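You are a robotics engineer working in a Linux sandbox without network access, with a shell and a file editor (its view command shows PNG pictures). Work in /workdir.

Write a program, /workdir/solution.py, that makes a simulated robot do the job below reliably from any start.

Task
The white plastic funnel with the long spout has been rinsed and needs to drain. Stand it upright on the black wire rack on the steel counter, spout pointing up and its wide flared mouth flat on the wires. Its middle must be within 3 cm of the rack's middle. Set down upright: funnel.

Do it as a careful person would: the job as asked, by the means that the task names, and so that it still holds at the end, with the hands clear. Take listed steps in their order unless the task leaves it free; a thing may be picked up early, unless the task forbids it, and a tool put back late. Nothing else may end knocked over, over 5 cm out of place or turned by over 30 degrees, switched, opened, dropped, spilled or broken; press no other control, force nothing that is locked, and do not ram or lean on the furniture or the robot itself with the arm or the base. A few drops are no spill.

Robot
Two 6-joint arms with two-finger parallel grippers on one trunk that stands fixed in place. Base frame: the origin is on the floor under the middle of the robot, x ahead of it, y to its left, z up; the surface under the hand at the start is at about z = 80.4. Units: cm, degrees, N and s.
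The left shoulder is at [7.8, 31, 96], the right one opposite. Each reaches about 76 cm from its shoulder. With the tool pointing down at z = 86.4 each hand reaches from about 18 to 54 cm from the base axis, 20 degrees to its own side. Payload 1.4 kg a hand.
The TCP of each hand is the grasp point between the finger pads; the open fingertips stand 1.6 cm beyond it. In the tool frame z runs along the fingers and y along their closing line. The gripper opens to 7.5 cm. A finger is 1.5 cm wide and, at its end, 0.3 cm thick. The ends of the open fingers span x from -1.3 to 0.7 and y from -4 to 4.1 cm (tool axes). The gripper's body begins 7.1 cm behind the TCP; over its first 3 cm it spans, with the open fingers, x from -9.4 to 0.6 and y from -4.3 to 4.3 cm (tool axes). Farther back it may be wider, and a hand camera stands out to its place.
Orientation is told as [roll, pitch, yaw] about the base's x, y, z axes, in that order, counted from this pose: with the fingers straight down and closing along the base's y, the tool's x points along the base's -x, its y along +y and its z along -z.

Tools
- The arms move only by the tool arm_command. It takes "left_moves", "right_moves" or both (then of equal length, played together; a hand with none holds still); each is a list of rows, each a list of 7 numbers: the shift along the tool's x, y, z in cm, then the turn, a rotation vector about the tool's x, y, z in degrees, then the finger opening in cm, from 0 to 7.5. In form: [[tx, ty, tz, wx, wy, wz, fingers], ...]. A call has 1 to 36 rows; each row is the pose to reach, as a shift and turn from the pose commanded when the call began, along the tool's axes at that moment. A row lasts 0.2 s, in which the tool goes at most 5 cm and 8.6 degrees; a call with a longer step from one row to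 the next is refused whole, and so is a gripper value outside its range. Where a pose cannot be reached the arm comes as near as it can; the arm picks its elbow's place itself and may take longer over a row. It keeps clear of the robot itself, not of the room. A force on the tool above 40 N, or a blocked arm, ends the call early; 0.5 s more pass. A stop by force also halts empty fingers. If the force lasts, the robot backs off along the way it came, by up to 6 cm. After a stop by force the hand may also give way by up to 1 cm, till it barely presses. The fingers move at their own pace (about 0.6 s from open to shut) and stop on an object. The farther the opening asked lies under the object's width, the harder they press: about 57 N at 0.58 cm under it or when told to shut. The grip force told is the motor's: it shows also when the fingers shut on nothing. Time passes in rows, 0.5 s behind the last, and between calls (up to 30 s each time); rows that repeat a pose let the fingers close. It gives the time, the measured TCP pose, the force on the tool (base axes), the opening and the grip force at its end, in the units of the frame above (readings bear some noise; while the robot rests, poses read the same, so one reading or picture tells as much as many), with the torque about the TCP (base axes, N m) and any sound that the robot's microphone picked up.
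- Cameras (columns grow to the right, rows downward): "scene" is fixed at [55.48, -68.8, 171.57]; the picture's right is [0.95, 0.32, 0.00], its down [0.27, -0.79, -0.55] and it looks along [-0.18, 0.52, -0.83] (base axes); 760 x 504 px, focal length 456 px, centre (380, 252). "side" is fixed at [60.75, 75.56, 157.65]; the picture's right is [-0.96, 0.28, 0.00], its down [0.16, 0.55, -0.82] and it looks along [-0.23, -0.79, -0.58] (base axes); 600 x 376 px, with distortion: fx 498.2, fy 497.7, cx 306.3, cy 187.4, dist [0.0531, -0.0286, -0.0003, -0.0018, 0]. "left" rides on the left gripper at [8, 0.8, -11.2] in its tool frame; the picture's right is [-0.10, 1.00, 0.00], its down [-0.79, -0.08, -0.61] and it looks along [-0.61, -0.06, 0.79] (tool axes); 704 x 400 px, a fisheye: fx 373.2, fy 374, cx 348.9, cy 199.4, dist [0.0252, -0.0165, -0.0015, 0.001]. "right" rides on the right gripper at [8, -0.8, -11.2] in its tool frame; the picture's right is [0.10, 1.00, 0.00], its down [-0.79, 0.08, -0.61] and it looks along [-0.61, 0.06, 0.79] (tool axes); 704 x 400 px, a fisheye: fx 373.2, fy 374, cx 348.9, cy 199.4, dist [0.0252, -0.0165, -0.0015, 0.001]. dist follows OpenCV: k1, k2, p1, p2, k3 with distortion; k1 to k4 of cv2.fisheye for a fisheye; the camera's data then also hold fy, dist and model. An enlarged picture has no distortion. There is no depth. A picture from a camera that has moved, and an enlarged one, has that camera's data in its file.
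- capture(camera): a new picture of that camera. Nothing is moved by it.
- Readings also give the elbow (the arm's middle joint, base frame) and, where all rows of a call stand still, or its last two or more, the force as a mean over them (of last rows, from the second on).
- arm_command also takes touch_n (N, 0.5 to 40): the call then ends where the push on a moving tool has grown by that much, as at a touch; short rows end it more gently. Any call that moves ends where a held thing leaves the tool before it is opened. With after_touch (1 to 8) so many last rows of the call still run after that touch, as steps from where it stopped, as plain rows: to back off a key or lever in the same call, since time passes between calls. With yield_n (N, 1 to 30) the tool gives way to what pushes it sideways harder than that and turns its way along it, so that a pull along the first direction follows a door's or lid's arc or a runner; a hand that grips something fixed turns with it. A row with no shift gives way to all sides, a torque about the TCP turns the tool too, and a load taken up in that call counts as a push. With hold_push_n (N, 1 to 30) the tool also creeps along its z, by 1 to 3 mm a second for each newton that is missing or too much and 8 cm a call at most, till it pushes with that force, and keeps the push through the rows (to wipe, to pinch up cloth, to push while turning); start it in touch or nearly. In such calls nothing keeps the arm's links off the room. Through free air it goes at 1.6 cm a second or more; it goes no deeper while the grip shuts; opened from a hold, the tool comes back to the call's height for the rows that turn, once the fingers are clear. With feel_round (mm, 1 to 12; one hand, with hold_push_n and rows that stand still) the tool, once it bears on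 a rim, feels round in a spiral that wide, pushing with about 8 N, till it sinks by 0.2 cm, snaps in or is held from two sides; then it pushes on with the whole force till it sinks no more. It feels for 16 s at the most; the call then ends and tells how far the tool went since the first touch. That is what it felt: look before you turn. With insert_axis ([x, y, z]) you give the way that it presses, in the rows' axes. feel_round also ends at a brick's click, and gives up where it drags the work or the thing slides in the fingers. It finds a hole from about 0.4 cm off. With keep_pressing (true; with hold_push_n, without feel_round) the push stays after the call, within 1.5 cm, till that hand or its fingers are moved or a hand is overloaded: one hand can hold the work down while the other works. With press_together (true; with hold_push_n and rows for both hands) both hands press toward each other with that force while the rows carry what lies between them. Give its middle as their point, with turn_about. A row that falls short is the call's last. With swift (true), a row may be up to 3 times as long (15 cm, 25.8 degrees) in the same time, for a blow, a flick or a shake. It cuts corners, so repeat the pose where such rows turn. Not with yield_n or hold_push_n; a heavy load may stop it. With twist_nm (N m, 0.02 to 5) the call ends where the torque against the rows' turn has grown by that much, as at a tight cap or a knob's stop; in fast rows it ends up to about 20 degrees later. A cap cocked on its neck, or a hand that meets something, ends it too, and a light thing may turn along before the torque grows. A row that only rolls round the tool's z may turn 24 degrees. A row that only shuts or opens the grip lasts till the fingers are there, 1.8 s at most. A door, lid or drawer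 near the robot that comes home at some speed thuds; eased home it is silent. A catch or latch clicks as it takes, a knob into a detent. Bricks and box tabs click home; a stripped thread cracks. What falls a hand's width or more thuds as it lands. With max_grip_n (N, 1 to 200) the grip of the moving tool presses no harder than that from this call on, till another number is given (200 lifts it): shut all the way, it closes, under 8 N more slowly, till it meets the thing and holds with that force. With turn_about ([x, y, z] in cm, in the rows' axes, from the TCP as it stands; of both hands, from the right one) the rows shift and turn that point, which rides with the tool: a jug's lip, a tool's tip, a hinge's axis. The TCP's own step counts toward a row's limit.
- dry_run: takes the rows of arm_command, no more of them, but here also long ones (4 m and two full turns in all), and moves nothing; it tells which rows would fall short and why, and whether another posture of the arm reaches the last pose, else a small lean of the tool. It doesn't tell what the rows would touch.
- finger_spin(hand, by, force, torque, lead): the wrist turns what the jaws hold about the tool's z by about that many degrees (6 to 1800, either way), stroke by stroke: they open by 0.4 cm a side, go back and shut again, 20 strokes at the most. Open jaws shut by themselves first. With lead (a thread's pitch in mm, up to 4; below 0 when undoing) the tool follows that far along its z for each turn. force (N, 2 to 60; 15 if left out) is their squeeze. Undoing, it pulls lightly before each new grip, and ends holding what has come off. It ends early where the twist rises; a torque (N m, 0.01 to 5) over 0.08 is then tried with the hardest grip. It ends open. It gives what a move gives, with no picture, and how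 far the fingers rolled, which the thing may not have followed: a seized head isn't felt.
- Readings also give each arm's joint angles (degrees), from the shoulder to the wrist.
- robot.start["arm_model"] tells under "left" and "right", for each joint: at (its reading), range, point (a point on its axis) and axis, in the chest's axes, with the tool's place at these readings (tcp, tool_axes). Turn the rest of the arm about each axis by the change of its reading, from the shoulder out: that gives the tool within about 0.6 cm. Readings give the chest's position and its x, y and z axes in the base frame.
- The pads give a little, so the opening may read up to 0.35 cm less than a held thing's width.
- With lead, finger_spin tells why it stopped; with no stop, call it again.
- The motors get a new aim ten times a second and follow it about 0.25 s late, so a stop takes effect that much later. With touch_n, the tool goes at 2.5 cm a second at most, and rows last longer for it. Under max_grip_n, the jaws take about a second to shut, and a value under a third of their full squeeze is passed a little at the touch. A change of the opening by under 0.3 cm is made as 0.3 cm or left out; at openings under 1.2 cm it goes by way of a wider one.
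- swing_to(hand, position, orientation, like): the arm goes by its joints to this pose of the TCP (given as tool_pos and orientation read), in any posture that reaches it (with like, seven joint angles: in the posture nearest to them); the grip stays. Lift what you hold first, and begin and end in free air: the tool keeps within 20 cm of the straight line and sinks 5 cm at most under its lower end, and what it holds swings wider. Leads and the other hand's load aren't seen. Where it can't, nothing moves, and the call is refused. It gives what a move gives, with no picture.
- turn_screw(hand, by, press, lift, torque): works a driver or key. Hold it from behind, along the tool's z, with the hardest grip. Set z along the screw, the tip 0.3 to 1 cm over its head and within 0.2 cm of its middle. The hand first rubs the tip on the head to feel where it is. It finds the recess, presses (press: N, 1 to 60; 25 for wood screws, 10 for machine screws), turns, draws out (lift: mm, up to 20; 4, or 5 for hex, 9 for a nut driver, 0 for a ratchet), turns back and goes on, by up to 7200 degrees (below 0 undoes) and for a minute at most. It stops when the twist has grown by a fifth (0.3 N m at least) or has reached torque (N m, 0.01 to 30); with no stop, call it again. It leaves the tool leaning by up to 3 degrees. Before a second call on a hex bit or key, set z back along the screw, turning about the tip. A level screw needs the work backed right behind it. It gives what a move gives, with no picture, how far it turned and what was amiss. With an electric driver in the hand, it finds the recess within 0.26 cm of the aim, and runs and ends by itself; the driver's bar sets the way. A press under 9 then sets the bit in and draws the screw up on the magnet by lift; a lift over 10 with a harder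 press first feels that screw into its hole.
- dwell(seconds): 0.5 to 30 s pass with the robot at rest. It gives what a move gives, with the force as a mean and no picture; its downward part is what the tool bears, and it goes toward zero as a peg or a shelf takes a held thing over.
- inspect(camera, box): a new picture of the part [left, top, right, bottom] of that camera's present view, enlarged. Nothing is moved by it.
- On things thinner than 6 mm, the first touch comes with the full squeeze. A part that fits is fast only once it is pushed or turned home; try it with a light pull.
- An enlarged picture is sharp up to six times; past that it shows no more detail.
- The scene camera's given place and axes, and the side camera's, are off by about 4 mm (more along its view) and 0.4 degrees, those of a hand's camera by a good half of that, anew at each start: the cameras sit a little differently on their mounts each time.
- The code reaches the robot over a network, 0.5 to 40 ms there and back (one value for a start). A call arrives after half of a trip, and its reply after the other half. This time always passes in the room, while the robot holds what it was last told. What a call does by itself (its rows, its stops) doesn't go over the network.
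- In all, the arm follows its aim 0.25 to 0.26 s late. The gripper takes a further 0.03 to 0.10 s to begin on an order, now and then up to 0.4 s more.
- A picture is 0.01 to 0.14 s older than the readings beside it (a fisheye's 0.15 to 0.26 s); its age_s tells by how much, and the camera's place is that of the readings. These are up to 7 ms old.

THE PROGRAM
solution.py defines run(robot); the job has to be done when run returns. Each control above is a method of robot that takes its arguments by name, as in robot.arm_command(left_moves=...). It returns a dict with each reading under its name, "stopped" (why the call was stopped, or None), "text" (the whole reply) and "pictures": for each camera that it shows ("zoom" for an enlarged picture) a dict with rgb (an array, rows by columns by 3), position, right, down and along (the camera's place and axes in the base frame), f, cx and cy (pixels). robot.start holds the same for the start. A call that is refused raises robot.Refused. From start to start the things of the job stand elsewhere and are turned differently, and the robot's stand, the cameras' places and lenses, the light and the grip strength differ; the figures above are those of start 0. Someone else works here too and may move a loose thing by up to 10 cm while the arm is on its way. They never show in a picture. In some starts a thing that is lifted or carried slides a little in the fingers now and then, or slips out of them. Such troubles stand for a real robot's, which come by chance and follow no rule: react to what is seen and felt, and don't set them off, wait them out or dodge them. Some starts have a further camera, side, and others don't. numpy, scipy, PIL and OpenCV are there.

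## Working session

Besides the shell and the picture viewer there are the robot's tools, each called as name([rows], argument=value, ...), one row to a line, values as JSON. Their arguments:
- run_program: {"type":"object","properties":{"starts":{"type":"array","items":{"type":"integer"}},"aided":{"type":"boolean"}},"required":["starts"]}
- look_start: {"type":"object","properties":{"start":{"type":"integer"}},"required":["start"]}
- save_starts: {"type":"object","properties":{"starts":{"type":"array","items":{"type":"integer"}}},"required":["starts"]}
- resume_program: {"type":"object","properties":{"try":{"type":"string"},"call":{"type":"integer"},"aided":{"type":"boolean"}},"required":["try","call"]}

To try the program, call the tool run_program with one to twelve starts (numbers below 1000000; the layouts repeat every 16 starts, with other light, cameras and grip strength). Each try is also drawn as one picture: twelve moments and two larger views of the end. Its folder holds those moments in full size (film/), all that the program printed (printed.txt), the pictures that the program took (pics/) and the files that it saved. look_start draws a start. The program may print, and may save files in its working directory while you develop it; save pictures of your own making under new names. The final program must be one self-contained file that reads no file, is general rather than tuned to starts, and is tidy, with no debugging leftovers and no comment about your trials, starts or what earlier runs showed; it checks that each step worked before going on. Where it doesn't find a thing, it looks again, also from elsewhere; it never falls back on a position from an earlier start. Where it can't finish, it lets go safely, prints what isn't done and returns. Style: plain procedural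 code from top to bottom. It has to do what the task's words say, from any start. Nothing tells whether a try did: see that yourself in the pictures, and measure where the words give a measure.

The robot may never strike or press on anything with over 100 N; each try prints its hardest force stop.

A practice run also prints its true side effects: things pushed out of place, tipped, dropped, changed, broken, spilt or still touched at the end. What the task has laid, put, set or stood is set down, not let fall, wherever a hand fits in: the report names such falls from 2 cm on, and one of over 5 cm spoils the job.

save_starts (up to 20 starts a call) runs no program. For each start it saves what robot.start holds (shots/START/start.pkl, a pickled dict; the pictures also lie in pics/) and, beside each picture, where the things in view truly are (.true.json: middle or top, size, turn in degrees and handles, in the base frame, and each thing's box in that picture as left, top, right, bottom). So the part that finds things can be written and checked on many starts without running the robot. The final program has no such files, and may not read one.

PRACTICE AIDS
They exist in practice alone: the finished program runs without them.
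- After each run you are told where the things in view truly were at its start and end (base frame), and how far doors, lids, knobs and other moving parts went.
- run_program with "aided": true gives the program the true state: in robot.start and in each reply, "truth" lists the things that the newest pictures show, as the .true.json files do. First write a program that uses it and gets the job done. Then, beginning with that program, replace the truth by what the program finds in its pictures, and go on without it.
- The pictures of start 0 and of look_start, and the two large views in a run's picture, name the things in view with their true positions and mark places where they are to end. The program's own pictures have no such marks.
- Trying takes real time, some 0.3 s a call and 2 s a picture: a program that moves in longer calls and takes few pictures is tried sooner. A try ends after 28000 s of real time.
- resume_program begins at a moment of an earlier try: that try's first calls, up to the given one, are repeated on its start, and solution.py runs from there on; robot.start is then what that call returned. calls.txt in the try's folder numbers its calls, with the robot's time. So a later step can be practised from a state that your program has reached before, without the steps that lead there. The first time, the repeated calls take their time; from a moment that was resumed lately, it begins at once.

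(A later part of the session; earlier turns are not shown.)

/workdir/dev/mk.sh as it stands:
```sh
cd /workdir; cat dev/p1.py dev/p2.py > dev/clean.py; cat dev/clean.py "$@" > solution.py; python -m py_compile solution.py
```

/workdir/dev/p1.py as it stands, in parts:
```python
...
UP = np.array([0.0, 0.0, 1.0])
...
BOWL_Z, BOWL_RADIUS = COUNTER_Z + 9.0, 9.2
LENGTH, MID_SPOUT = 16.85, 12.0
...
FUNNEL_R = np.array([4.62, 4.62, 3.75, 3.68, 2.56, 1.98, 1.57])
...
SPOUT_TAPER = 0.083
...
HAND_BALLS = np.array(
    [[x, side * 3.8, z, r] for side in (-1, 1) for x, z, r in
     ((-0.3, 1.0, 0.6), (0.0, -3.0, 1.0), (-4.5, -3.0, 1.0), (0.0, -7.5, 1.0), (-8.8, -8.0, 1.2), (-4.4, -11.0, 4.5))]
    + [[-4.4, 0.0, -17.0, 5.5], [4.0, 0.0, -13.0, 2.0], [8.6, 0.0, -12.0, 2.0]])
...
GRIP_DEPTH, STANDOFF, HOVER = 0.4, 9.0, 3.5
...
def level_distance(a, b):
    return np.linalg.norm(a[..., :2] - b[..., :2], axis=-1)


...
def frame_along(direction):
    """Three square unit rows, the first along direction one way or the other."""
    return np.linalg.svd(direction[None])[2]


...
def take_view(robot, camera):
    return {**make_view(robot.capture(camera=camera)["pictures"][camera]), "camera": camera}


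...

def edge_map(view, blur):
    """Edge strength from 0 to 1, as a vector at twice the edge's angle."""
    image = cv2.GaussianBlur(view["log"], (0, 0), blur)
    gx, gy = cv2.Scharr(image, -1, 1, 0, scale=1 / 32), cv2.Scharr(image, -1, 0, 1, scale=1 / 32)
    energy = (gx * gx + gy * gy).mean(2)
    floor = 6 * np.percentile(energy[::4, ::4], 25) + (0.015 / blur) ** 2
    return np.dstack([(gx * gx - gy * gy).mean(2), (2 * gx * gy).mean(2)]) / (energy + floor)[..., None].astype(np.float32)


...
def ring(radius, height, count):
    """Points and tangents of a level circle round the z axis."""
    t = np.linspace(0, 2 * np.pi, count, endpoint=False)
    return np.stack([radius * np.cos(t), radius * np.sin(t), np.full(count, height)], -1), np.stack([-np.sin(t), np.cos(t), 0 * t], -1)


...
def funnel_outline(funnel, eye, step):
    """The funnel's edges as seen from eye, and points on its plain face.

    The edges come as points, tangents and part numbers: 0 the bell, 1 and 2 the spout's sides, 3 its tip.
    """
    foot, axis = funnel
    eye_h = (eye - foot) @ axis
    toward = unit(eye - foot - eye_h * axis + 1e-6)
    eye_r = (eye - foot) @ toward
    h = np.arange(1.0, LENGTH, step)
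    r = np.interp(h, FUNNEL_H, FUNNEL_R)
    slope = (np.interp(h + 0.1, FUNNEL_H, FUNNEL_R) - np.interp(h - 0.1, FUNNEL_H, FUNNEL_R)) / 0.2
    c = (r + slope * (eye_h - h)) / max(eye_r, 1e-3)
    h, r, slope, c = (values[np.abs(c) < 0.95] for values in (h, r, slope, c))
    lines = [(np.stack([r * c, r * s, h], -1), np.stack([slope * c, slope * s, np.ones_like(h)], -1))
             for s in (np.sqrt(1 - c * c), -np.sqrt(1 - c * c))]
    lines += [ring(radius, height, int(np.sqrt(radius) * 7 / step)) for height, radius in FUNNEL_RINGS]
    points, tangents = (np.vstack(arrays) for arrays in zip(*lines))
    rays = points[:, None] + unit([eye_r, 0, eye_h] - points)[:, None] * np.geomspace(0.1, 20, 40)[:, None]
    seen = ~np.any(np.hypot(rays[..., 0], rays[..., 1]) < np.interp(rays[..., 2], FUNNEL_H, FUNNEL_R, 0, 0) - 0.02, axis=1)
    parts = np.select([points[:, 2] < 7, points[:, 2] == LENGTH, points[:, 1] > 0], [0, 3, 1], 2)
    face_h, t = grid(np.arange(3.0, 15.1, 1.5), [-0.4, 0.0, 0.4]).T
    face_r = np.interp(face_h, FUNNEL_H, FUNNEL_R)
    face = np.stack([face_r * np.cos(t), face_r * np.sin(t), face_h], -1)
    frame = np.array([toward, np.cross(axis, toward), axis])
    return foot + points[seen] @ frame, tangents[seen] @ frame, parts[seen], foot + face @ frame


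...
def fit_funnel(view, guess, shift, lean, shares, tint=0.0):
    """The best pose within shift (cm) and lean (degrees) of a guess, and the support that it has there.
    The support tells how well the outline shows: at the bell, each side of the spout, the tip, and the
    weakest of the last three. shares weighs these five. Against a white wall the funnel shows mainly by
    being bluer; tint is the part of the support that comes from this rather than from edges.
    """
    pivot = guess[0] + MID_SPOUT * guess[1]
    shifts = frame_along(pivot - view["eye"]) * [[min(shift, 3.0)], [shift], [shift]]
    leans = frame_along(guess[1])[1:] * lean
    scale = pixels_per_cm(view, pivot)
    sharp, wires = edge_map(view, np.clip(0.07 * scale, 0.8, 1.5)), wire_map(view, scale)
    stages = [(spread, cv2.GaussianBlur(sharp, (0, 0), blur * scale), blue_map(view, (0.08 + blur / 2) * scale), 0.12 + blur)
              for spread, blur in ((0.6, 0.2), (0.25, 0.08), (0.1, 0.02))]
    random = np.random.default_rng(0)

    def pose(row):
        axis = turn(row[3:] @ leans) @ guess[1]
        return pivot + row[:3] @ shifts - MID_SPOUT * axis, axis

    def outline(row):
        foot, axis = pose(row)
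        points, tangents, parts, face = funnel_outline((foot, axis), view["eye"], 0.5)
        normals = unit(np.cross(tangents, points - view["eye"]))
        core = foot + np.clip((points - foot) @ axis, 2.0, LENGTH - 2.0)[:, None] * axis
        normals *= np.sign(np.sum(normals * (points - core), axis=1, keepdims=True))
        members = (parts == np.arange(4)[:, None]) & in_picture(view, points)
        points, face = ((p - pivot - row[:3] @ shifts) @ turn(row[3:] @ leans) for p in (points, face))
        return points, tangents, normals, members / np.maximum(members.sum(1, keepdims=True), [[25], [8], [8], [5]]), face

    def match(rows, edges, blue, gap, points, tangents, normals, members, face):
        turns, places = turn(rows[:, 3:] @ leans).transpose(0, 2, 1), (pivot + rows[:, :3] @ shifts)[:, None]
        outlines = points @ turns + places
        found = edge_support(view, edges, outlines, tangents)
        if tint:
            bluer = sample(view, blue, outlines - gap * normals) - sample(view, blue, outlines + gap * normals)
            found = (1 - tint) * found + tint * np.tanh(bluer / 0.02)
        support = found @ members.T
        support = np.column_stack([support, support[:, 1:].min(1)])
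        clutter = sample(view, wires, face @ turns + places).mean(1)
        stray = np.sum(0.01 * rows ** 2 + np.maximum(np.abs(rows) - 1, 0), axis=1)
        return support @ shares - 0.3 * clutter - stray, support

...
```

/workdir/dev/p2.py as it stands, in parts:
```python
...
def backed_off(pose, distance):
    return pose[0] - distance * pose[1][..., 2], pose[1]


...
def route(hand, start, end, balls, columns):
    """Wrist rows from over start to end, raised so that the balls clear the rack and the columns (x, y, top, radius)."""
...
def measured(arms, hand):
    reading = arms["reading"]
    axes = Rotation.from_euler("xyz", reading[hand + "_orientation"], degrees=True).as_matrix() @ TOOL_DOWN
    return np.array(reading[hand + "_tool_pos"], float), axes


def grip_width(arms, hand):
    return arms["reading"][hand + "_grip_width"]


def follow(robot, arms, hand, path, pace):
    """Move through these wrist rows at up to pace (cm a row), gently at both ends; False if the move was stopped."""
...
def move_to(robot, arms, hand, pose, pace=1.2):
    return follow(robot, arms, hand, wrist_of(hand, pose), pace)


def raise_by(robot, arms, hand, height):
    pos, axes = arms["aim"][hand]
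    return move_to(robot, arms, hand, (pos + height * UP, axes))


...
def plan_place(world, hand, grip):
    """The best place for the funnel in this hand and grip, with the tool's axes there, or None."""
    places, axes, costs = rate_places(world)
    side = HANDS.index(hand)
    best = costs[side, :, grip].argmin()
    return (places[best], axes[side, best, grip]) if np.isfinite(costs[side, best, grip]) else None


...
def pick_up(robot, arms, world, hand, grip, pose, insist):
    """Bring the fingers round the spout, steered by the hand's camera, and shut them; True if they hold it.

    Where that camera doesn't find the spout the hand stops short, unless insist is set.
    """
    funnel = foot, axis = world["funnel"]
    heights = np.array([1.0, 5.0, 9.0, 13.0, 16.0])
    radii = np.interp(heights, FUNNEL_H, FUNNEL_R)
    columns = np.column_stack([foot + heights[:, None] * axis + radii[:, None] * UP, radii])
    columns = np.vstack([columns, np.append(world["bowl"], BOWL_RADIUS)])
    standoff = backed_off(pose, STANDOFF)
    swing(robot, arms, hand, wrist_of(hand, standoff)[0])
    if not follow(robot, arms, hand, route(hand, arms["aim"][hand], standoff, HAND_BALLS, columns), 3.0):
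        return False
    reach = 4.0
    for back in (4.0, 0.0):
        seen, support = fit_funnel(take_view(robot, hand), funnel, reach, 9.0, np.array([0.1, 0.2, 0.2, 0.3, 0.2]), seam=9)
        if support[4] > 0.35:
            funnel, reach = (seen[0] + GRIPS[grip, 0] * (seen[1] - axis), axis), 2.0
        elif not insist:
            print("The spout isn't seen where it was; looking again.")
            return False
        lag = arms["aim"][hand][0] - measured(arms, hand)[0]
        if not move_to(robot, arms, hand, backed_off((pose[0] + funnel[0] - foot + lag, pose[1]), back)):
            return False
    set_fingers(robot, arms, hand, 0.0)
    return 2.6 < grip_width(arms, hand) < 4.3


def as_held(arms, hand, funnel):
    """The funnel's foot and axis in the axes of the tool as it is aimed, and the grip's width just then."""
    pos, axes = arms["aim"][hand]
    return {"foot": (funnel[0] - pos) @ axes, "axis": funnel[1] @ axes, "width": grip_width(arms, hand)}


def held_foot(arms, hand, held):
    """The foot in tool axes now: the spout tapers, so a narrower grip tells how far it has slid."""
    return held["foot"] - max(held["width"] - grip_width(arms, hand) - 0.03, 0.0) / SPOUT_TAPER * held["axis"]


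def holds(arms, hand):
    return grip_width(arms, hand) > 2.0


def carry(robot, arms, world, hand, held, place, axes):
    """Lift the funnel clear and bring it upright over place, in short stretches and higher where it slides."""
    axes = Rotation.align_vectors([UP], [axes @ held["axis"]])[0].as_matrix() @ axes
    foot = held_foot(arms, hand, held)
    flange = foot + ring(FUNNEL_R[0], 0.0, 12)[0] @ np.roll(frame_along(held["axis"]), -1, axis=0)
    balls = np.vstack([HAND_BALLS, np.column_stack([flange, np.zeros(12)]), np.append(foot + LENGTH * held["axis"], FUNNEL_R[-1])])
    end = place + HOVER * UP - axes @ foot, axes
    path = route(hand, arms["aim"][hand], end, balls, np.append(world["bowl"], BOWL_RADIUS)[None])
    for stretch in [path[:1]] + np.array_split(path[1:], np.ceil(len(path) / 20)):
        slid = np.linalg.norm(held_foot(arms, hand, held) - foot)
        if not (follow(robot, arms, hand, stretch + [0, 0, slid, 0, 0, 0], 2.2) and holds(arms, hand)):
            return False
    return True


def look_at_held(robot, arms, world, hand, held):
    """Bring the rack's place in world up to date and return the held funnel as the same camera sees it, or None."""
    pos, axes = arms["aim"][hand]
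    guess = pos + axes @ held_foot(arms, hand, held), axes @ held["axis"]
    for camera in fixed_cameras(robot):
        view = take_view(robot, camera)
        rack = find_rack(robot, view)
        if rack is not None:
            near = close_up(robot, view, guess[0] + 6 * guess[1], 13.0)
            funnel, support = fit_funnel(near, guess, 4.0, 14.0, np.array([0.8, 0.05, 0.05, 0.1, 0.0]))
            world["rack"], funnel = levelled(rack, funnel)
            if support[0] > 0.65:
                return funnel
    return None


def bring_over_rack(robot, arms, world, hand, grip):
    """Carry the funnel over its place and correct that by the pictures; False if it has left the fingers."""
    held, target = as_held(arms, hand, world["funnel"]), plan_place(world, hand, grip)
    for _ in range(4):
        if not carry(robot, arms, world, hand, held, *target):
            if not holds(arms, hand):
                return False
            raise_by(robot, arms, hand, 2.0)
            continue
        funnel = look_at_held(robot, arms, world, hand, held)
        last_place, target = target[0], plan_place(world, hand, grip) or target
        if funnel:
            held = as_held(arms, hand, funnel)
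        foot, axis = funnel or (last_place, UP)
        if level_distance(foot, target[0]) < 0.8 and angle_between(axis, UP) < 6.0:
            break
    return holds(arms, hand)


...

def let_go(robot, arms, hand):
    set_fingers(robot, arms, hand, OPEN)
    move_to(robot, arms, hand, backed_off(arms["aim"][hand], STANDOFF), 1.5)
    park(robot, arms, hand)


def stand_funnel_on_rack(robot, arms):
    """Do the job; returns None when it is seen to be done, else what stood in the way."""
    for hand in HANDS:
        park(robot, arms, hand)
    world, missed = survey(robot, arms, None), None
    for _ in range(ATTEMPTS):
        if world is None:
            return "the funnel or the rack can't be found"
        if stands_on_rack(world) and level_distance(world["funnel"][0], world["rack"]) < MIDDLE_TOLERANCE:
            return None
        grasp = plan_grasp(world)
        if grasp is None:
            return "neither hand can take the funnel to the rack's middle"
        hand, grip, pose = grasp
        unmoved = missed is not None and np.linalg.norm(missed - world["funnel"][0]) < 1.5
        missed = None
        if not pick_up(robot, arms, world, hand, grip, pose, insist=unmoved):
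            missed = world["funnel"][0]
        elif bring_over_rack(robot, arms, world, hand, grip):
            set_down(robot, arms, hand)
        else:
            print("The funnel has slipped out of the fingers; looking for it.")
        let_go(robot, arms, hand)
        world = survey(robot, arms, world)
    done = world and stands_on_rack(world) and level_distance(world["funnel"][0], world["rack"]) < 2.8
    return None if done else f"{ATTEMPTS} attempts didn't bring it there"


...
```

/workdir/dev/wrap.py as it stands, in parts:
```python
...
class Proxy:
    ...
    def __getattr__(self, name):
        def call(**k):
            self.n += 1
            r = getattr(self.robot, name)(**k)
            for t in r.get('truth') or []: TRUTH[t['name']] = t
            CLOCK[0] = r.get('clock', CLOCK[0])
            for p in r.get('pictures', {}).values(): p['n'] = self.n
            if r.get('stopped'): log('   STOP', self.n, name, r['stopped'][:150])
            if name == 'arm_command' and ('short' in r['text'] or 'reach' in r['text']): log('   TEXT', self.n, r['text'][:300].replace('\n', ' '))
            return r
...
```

View /workdir/dev/z.png

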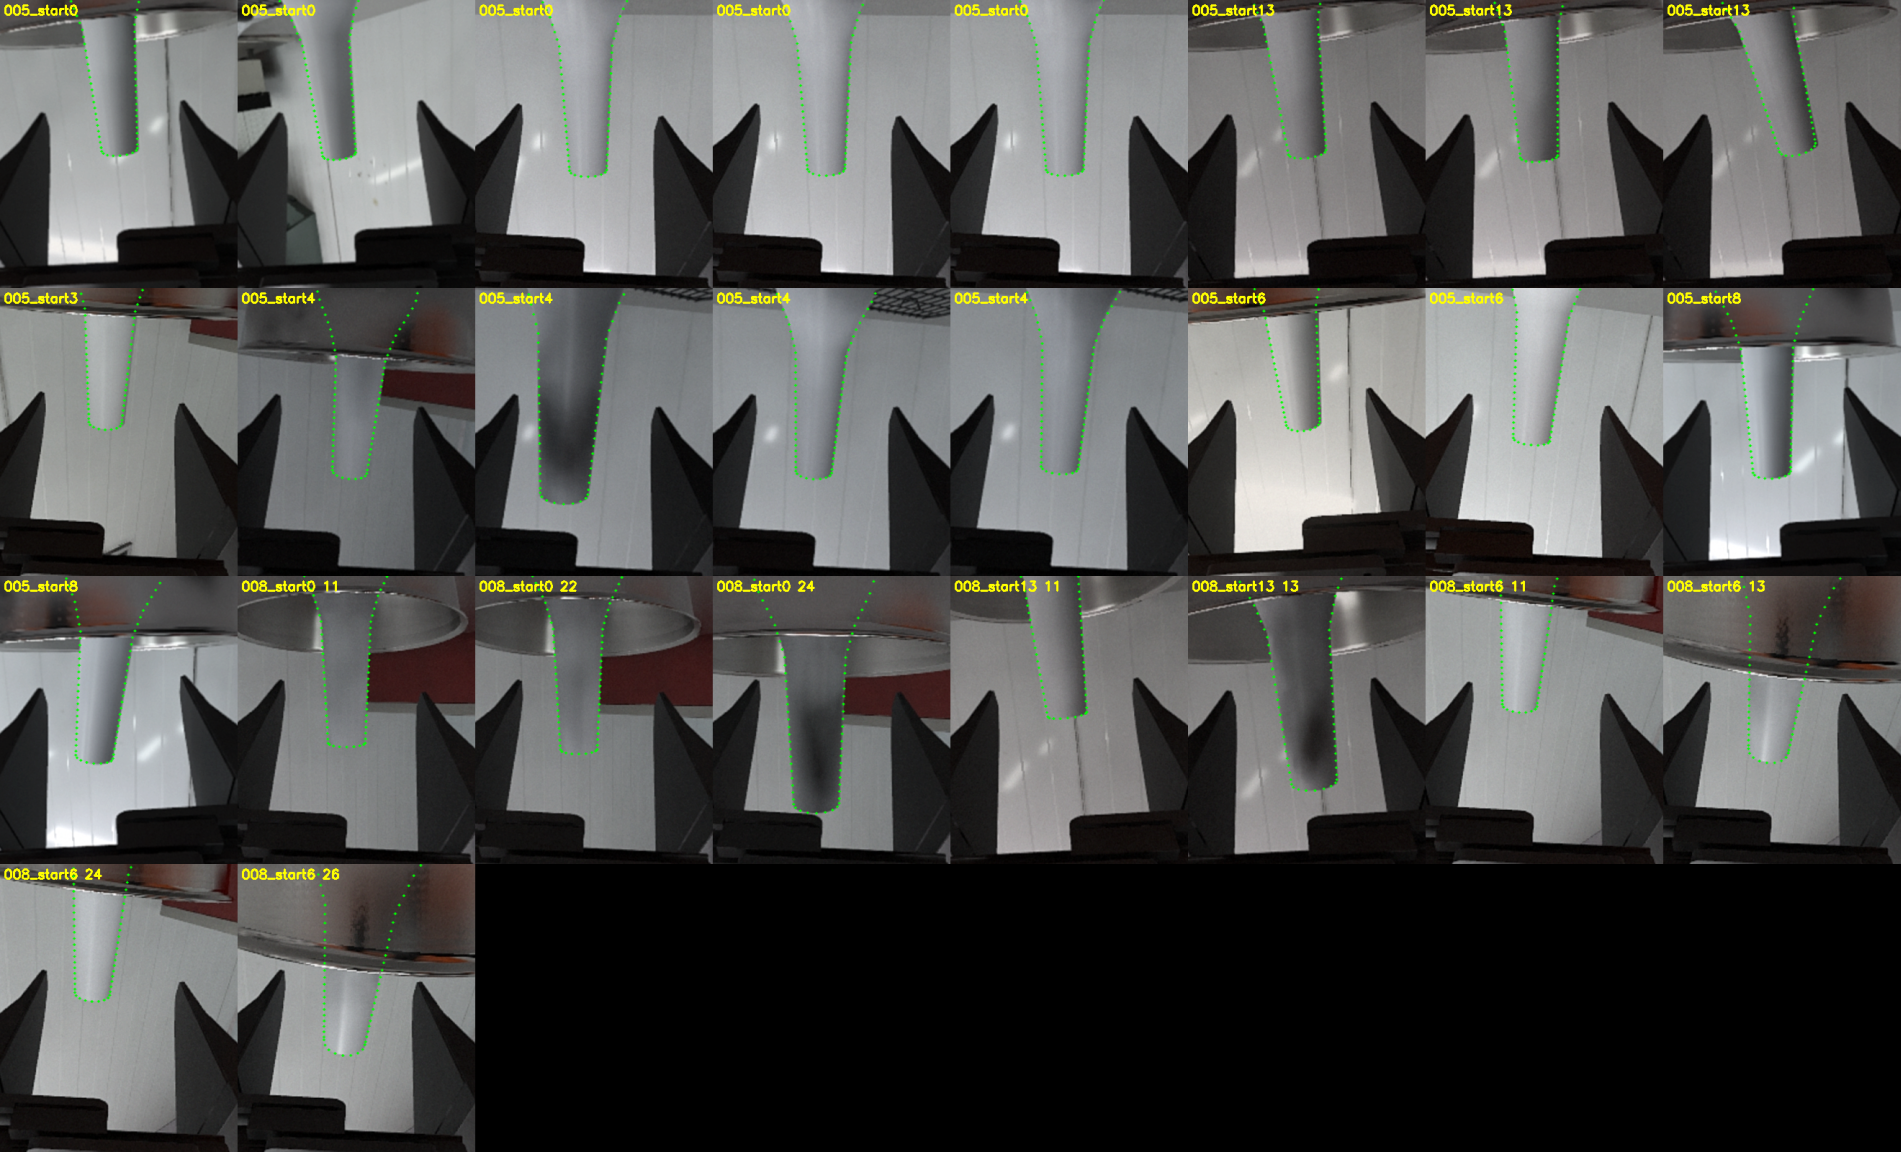

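```bash
cd /workdir; python - <<'E'
s=open('dev/p1.py').read()
s=s.replace("parts = np.select([points[:, 2] < 7, points[:, 2] == LENGTH, points[:, 1] > 0], [0, 3, 1], 2)","parts = np.select([points[:, 2] < 7.0, points[:, 2] < 10.5, points[:, 2] == LENGTH, points[:, 1] > 0], [0, -1, 3, 1], 2)")
s=s.replace("1 and 2 the spout's sides, 3 its tip","1 and 2 the upper spout's sides, 3 its tip")
s=s.replace("def edge_map(view, blur):","def edge_map(view, blur, faint=0.015):").replace("(0.015 / blur)","(faint / blur)")
s=s.replace("edge_map(view, np.clip(0.07 * scale, 0.8, 1.5)), wire","edge_map(view, np.clip(0.07 * scale, 0.8, 1.5), 0.007 if tint else 0.015), wire")
s=s.replace("np.tanh(bluer / 0.02)","np.tanh(bluer / 0.011)")
s=s.replace("[[25], [8], [8], [5]]","[[25], [6], [6], [5]]")
open('dev/p1.py','w').write(s)
E
sh dev/mk.sh dev/wrap.py; python dev/t7.py 0.55 old '008*'
```

```text
005_start0 [ 1.   -0.51 -0.38] 1 [0.   0.71 0.8  0.77] 0.68 0.8s | false 0.14 0.26 | false 0.35 0.49
005_start0 [ 1.16 -1.4   0.29] 1 [0.37 0.65 0.88 0.79] 0.71 0.6s | false 0.23 0.34 | false 0.30 0.35
005_start0 [0.16 0.02 1.3 ] 6 [0.38 0.67 0.93 0.81] 0.73 0.7s | false 0.37 0.45 | false 0.38 0.40
005_start0 [0.26 0.1  1.1 ] 6 [0.41 0.66 0.92 0.78] 0.72 0.7s | false 0.27 0.37 | false 0.24 0.36
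005_start0 [0.32 0.15 1.27] 6 [0.4  0.57 0.93 0.79] 0.69 0.7s | false 0.26 0.34 | false 0.18 0.35
005_start13 [-0.07 -0.33 -0.41] 3 [0.03 0.67 0.71 0.7 ] 0.62 0.7s | false 0.15 0.24 | false 0.21 0.31
005_start13 [ 0.23 -0.63  0.02] 1 [-0.01  0.7   0.59  0.62] 0.56 0.7s | false 0.21 0.27 | false 0.19 0.23
005_start13 [-0.16  0.19 -0.36] 12 [-0.03  0.77  0.66  0.7 ] 0.63 0.7s | false 0.16 0.21 | false 0.26 0.29
005_start3 [ 0.8  -0.22 -0.24] 3 [0.04 0.8  0.75 0.73] 0.68 0.7s | false 0.12 0.37 | false 0.11 0.28
005_start4 [-0.78  0.09  1.93] 3 [0.1  0.72 0.56 0.63] 0.57 0.7s | false 0.09 0.34 | false 0.12 0.32
005_start4 [0.64 0.27 1.95] 6 [0.33 0.84 0.87 0.9 ] 0.81 0.7s | false 0.29 0.40 | false 0.21 0.38
005_start4 [-0.1  -0.17  1.96] 1 [0.53 0.73 0.92 0.76] 0.76 0.7s | false 0.39 0.44 | false 0.15 0.38
005_start4 [-0.1   0.23  1.93] 3 [0.5  0.67 0.95 0.79] 0.75 0.7s | false 0.39 0.48 | false 0.12 0.35
005_start6 [ 1.5  -0.87 -0.01] 3 [-0.06  0.59  0.51  0.59] 0.49 0.7s | false 0.12 0.20 | false 0.08 0.29
005_start6 [ 0.68  0.01 -0.16] 2 [0.22 0.49 0.64 0.49] 0.50 0.6s | false 0.20 0.26 | false 0.20 0.37
005_start8 [-1.32 -0.43  1.79] 3 [-0.07  0.78  0.78  0.67] 0.64 0.6s | false 0.25 0.38 | false 0.27 0.38
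005_start8 [-0.6  -1.21  1.93] 11 [-0.13  0.7   0.94  0.7 ] 0.66 0.6s | false 0.24 0.40 | false 0.37 0.53
008_start0 11 [1.14 0.79 1.91] 5 [0.3  0.79 0.86 0.64] 0.68 0.8s | false 0.14 0.34 | false 0.18 0.24
008_start0 22 [1.26 0.37 2.48] 5 [0.26 0.84 0.78 0.58] 0.64 0.8s | false 0.15 0.35 | false 0.34 0.32
008_start0 24 [1.42 0.87 2.65] 7 [0.25 0.89 0.77 0.9 ] 0.78 0.8s | false 0.24 0.38 | false 0.00 0.15
008_start13 11 [-0.15 -0.46 -0.45] 5 [0.03 0.65 0.71 0.6 ] 0.58 0.7s | false 0.18 0.26 | false 0.15 0.27
008_start13 13 [0.87 0.08 0.33] 1 [0.31 0.87 0.61 0.72] 0.67 0.7s | false 0.15 0.24 | false 0.39 0.42
008_start6 11 [ 1.21 -0.44 -0.37] 4 [0.   0.76 0.79 0.8 ] 0.70 0.7s | false 0.17 0.40 | false 0.21 0.32
008_start6 13 [1.01 0.62 1.32] 9 [0.02 0.58 0.87 0.68] 0.61 0.8s | false 0.38 0.43 | false 0.35 0.35
008_start6 24 [ 1.02 -0.68 -0.28] 4 [0.03 0.7  0.8  0.73] 0.66 0.8s | false 0.13 0.39 | false 0.14 0.31
008_start6 26 [0.94 0.69 1.56] 10 [0.05 0.58 0.87 0.71] 0.62 0.7s | false 0.40 0.51 | false 0.33 0.30
```

```bash
cd /workdir; python - <<'E'
s=open('dev/p2.py').read()
s=s.replace('''        seen, support = fit_funnel(take_view(robot, hand), funnel, reach, 9.0, np.array([0.1, 0.2, 0.2, 0.3, 0.2]), seam=9)
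        if support[4] > 0.35:''','''        seen, support = fit_funnel(take_view(robot, hand), funnel, reach, 9.0, np.array([0.1, 0.2, 0.2, 0.3, 0.2]), tint=0.55)
        if support[4] > (0.3 if insist else 0.44):''')
s=s.replace('''        lag = arms["aim"][hand][0] - measured(arms, hand)[0]
        if not move_to(robot, arms, hand, backed_off((pose[0] + funnel[0] - foot + lag, pose[1]), back)):''','''        if not move_to(robot, arms, hand, backed_off((pose[0] + funnel[0] - foot + lag(arms, hand), pose[1]), back)):''')
s=s.replace('''def grip_width(arms, hand):''','''def lag(arms, hand):
    """From where the soft arm has got to, to where it is aimed."""
    return arms["aim"][hand][0] - measured(arms, hand)[0]


def grip_width(arms, hand):''')
a=s.index('def as_held'); b=s.index('def look_at_held')
s=s[:a]+'''def holds(arms, hand):
    return grip_width(arms, hand) > 2.0


def as_held(arms, hand, funnel):
    """The funnel's foot and axis in the axes of the tool as it is aimed, with the grip's width and the arm's sag just then."""
    pos, axes = arms["aim"][hand]
    return {"foot": (funnel[0] - pos) @ axes, "axis": funnel[1] @ axes, "width": grip_width(arms, hand), "sag": lag(arms, hand)[2]}


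def sunk(arms, hand, held):
    """How much lower the funnel hangs by now: the arm sags, and a narrower grip tells how far the tapered spout has slid."""
    return lag(arms, hand)[2] - held["sag"] + max(held["width"] - grip_width(arms, hand), 0.0) / SPOUT_TAPER


def pose_over(held, place, axes, height):
    """The tool pose near these axes that holds the funnel upright at this height over place."""
    axes = Rotation.align_vectors([UP], [axes @ held["axis"]])[0].as_matrix() @ axes
    return place + height * UP - axes @ held["foot"], axes


def carry(robot, arms, world, hand, held, target):
    """Lift the funnel clear and bring it over the target, in short stretches and higher by as much as it has sunk."""
    flange = held["foot"] + ring(FUNNEL_R[0], 0.0, 12)[0] @ np.roll(frame_along(held["axis"]), -1, axis=0)
    balls = np.vstack([HAND_BALLS, np.column_stack([flange, np.zeros(12)]), np.append(held["foot"] + LENGTH * held["axis"], FUNNEL_R[-1])])
    path = route(hand, arms["aim"][hand], pose_over(held, *target, HOVER), balls, np.append(world["bowl"], BOWL_RADIUS)[None])
    for stretch in [path[:1]] * 2 + np.array_split(path[1:], np.ceil(len(path) / 15)):
        higher = max(sunk(arms, hand, held), 0.0)
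        if not (follow(robot, arms, hand, stretch + [0, 0, higher, 0, 0, 0], 2.2) and holds(arms, hand)):
            return False
    return True


'''+s[b:]
s=s.replace('''    guess = pos + axes @ held_foot(arms, hand, held), axes @ held["axis"]''','''    guess = pos + axes @ held["foot"] - sunk(arms, hand, held) * UP, axes @ held["axis"]''')
a=s.index('def bring_over_rack'); b=s.index('def let_go')
s=s[:a]+'''def bring_over_place(robot, arms, world, hand, grip):
    """Carry the funnel to just over its place, corrected by the pictures; False if it has left the fingers."""
    held, target = as_held(arms, hand, world["funnel"]), plan_place(world, hand, grip)
    for _ in range(4):
        arrived = carry(robot, arms, world, hand, held, target)
        if not holds(arms, hand):
            return False
        funnel = look_at_held(robot, arms, world, hand, held)
        foot = funnel[0] if funnel else target[0]
        held = as_held(arms, hand, funnel) if funnel else held
        target = plan_place(world, hand, grip) or target
        if arrived and level_distance(foot, target[0]) < 2.0:
            move_to(robot, arms, hand, pose_over(held, *target, 1.5 + max(sunk(arms, hand, held), 0.0)))
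            break
    return holds(arms, hand)


def set_down(robot, arms, hand):
    """Lower the funnel in small steps until the hand sinks no more, then take the pressure off."""
    heights = [measured(arms, hand)[0][2]]
    while len(heights) < 24 and raise_by(robot, arms, hand, -0.7):
        heights.append(measured(arms, hand)[0][2])
        under_way = heights[0] - heights[-1] > 0.4 or lag(arms, hand)[2] < -1.3
        if under_way and heights[-2] - heights[-1] < 0.1:
            raise_by(robot, arms, hand, 0.7)
            return


'''+s[b:]
s=s.replace("elif bring_over_rack(","elif bring_over_place(")
open('dev/p2.py','w').write(s)
s=open('dev/wrap.py').read()
s=s.replace("r['text'][:300].replace","r['text'][-250:].replace")
open('dev/wrap.py','w').write(s)
E
sh dev/mk.sh dev/wrap.py
```

```text
(no output)
```

run_program(starts=[1,8,13,15,4,21,23,27], aided=true)

```text
start 1: the program ran to its end; ended at 57 s after 40 calls; force stops 0; side effects: none; picture: runs/009_start1/film.png
truly, at the start (base frame, cm): stuffing funnel middle [52.0, 23.0, 90.0], turned -90.0 degrees; cooling rack middle [42.0, -19.7, 81.3], turned -88.0 degrees; steel mixing bowl middle [52.0, 23.0, 84.9], turned -90.0 degrees
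truly, at the end (base frame, cm): stuffing funnel middle [42.0, -20.6, 90.7], turned -136.0 degrees; cooling rack middle [42.0, -19.7, 81.3], turned -88.0 degrees; plastic sheet middle [43.5, -62.5, 79.4], its own corners [[30.2, -46.0, 74.5], [32.9, -76.0, 71.5], [63.1, -78.3, 82.0], [65.9, -48.4, 81.1]], 64% lying open
Done: the funnel stands on its mouth in the middle of the rack.

start 8: the program ran to its end; ended at 89 s after 42 calls; force stops 0; side effects: none; picture: runs/009_start8/film.png
truly, at the start (base frame, cm): stuffing funnel middle [47.0, 13.0, 90.0], turned -90.0 degrees; cooling rack middle [40.1, -19.2, 81.3], turned 97.0 degrees; steel mixing bowl middle [47.0, 13.0, 84.9], turned -90.0 degrees
truly, at the end (base frame, cm): stuffing funnel middle [40.7, -19.7, 90.7], turned -122.0 degrees; cooling rack middle [40.1, -19.2, 81.3], turned 97.0 degrees; plastic sheet middle [38.6, -72.5, 79.3], its own corners [[25.2, -56.2, 74.4], [27.5, -86.0, 71.1], [58.0, -88.3, 82.0], [60.8, -58.4, 81.0]], 63% lying open; bench scraper middle [46.3, -62.8, 81.6], turned 175.0 degrees
Done: the funnel stands on its mouth in the middle of the rack.

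start 13: the program ran to its end; ended at 54 s after 36 calls; force stops 0; side effects: none; picture: runs/009_start13/film.png
truly, at the start (base frame, cm): stuffing funnel middle [57.0, 28.0, 90.0], turned -90.0 degrees; cooling rack middle [49.7, -10.0, 81.3], turned -90.0 degrees; bench scraper middle [52.4, -47.8, 81.6], turned 176.0 degrees; plastic sheet middle [48.6, -57.5, 79.4], its own corners [[34.9, -41.0, 74.6], [37.8, -71.1, 71.4], [68.1, -73.3, 82.0], [70.9, -43.4, 81.1]], 64% lying open; steel mixing bowl middle [57.0, 28.0, 84.9], turned -90.0 degrees
truly, at the end (base frame, cm): stuffing funnel middle [50.5, -10.9, 90.7], turned -132.0 degrees; cooling rack middle [49.7, -10.0, 81.3], turned -90.0 degrees
Done: the funnel stands on its mouth in the middle of the rack.

start 15: the program ran to its end; ended at 154 s after 89 calls; force stops 0; side effects: none; picture: runs/009_start15/film.png
truly, at the start (base frame, cm): stuffing funnel middle [62.0, 28.0, 90.0], turned -90.0 degrees; cooling rack middle [70.1, -13.5, 81.3], turned 165.0 degrees
truly, at the end (base frame, cm): stuffing funnel middle [70.9, -12.8, 90.7], turned -126.0 degrees; cooling rack middle [70.1, -13.5, 81.3], turned 165.0 degrees
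The spout isn't seen where it was; looking again.
Done: the funnel stands on its mouth in the middle of the rack.

start 4: the program ran to its end; ended at 58 s after 39 calls; force stops 0; side effects: none; picture: runs/009_start4/film.png
truly, at the start (base frame, cm): stuffing funnel middle [52.0, 13.0, 90.0], turned -90.0 degrees; cooling rack middle [59.6, -26.0, 81.3], turned -105.0 degrees; steel mixing bowl middle [52.0, 13.0, 84.9], turned -90.0 degrees
truly, at the end (base frame, cm): stuffing funnel middle [59.2, -24.6, 90.7], turned -128.0 degrees; cooling rack middle [59.6, -26.0, 81.3], turned -105.0 degrees
Done: the funnel stands on its mouth in the middle of the rack.

start 21: the program ran to its end; ended at 83 s after 49 calls; force stops 0; side effects: none; picture: runs/009_start21/film.png
truly, at the start (base frame, cm): stuffing funnel middle [57.0, 23.0, 90.0], turned -90.0 degrees; cooling rack middle [62.0, -19.8, 81.3], turned 19.0 degrees; steel mixing bowl middle [57.0, 23.0, 84.9], turned -90.0 degrees
truly, at the end (base frame, cm): stuffing funnel middle [61.8, -20.1, 90.7], turned -125.0 degrees; cooling rack middle [62.0, -19.8, 81.3], turned 19.0 degrees
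The spout isn't seen where it was; looking again.
Done: the funnel stands on its mouth in the middle of the rack.

start 23: the program ran to its end; ended at 58 s after 39 calls; force stops 0; side effects: none; picture: runs/009_start23/film.png
truly, at the start (base frame, cm): stuffing funnel middle [47.0, 23.0, 90.0], turned -90.0 degrees; cooling rack middle [58.1, -18.3, 81.3], turned 137.0 degrees; steel mixing bowl middle [47.0, 23.0, 84.9], turned -90.0 degrees
truly, at the end (base frame, cm): stuffing funnel middle [58.7, -18.7, 90.7], turned -130.0 degrees; cooling rack middle [58.1, -18.3, 81.3], turned 137.0 degrees; plastic sheet middle [38.5, -62.5, 79.4], its own corners [[25.4, -45.9, 74.5], [27.5, -76.1, 71.3], [58.0, -78.3, 82.1], [60.8, -48.3, 81.0]], 63% lying open
Done: the funnel stands on its mouth in the middle of the rack.

start 27: the program ran to its end; ended at 60 s after 40 calls; force stops 0; side effects: none; picture: runs/009_start27/film.png
truly, at the start (base frame, cm): stuffing funnel middle [62.0, 13.0, 90.0], turned -90.0 degrees; cooling rack middle [62.2, -25.8, 81.3], turned 98.0 degrees
truly, at the end (base frame, cm): stuffing funnel middle [62.3, -26.5, 90.7], turned -122.0 degrees; cooling rack middle [62.2, -25.8, 81.3], turned 98.0 degrees
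Done: the funnel stands on its mouth in the middle of the rack.
```

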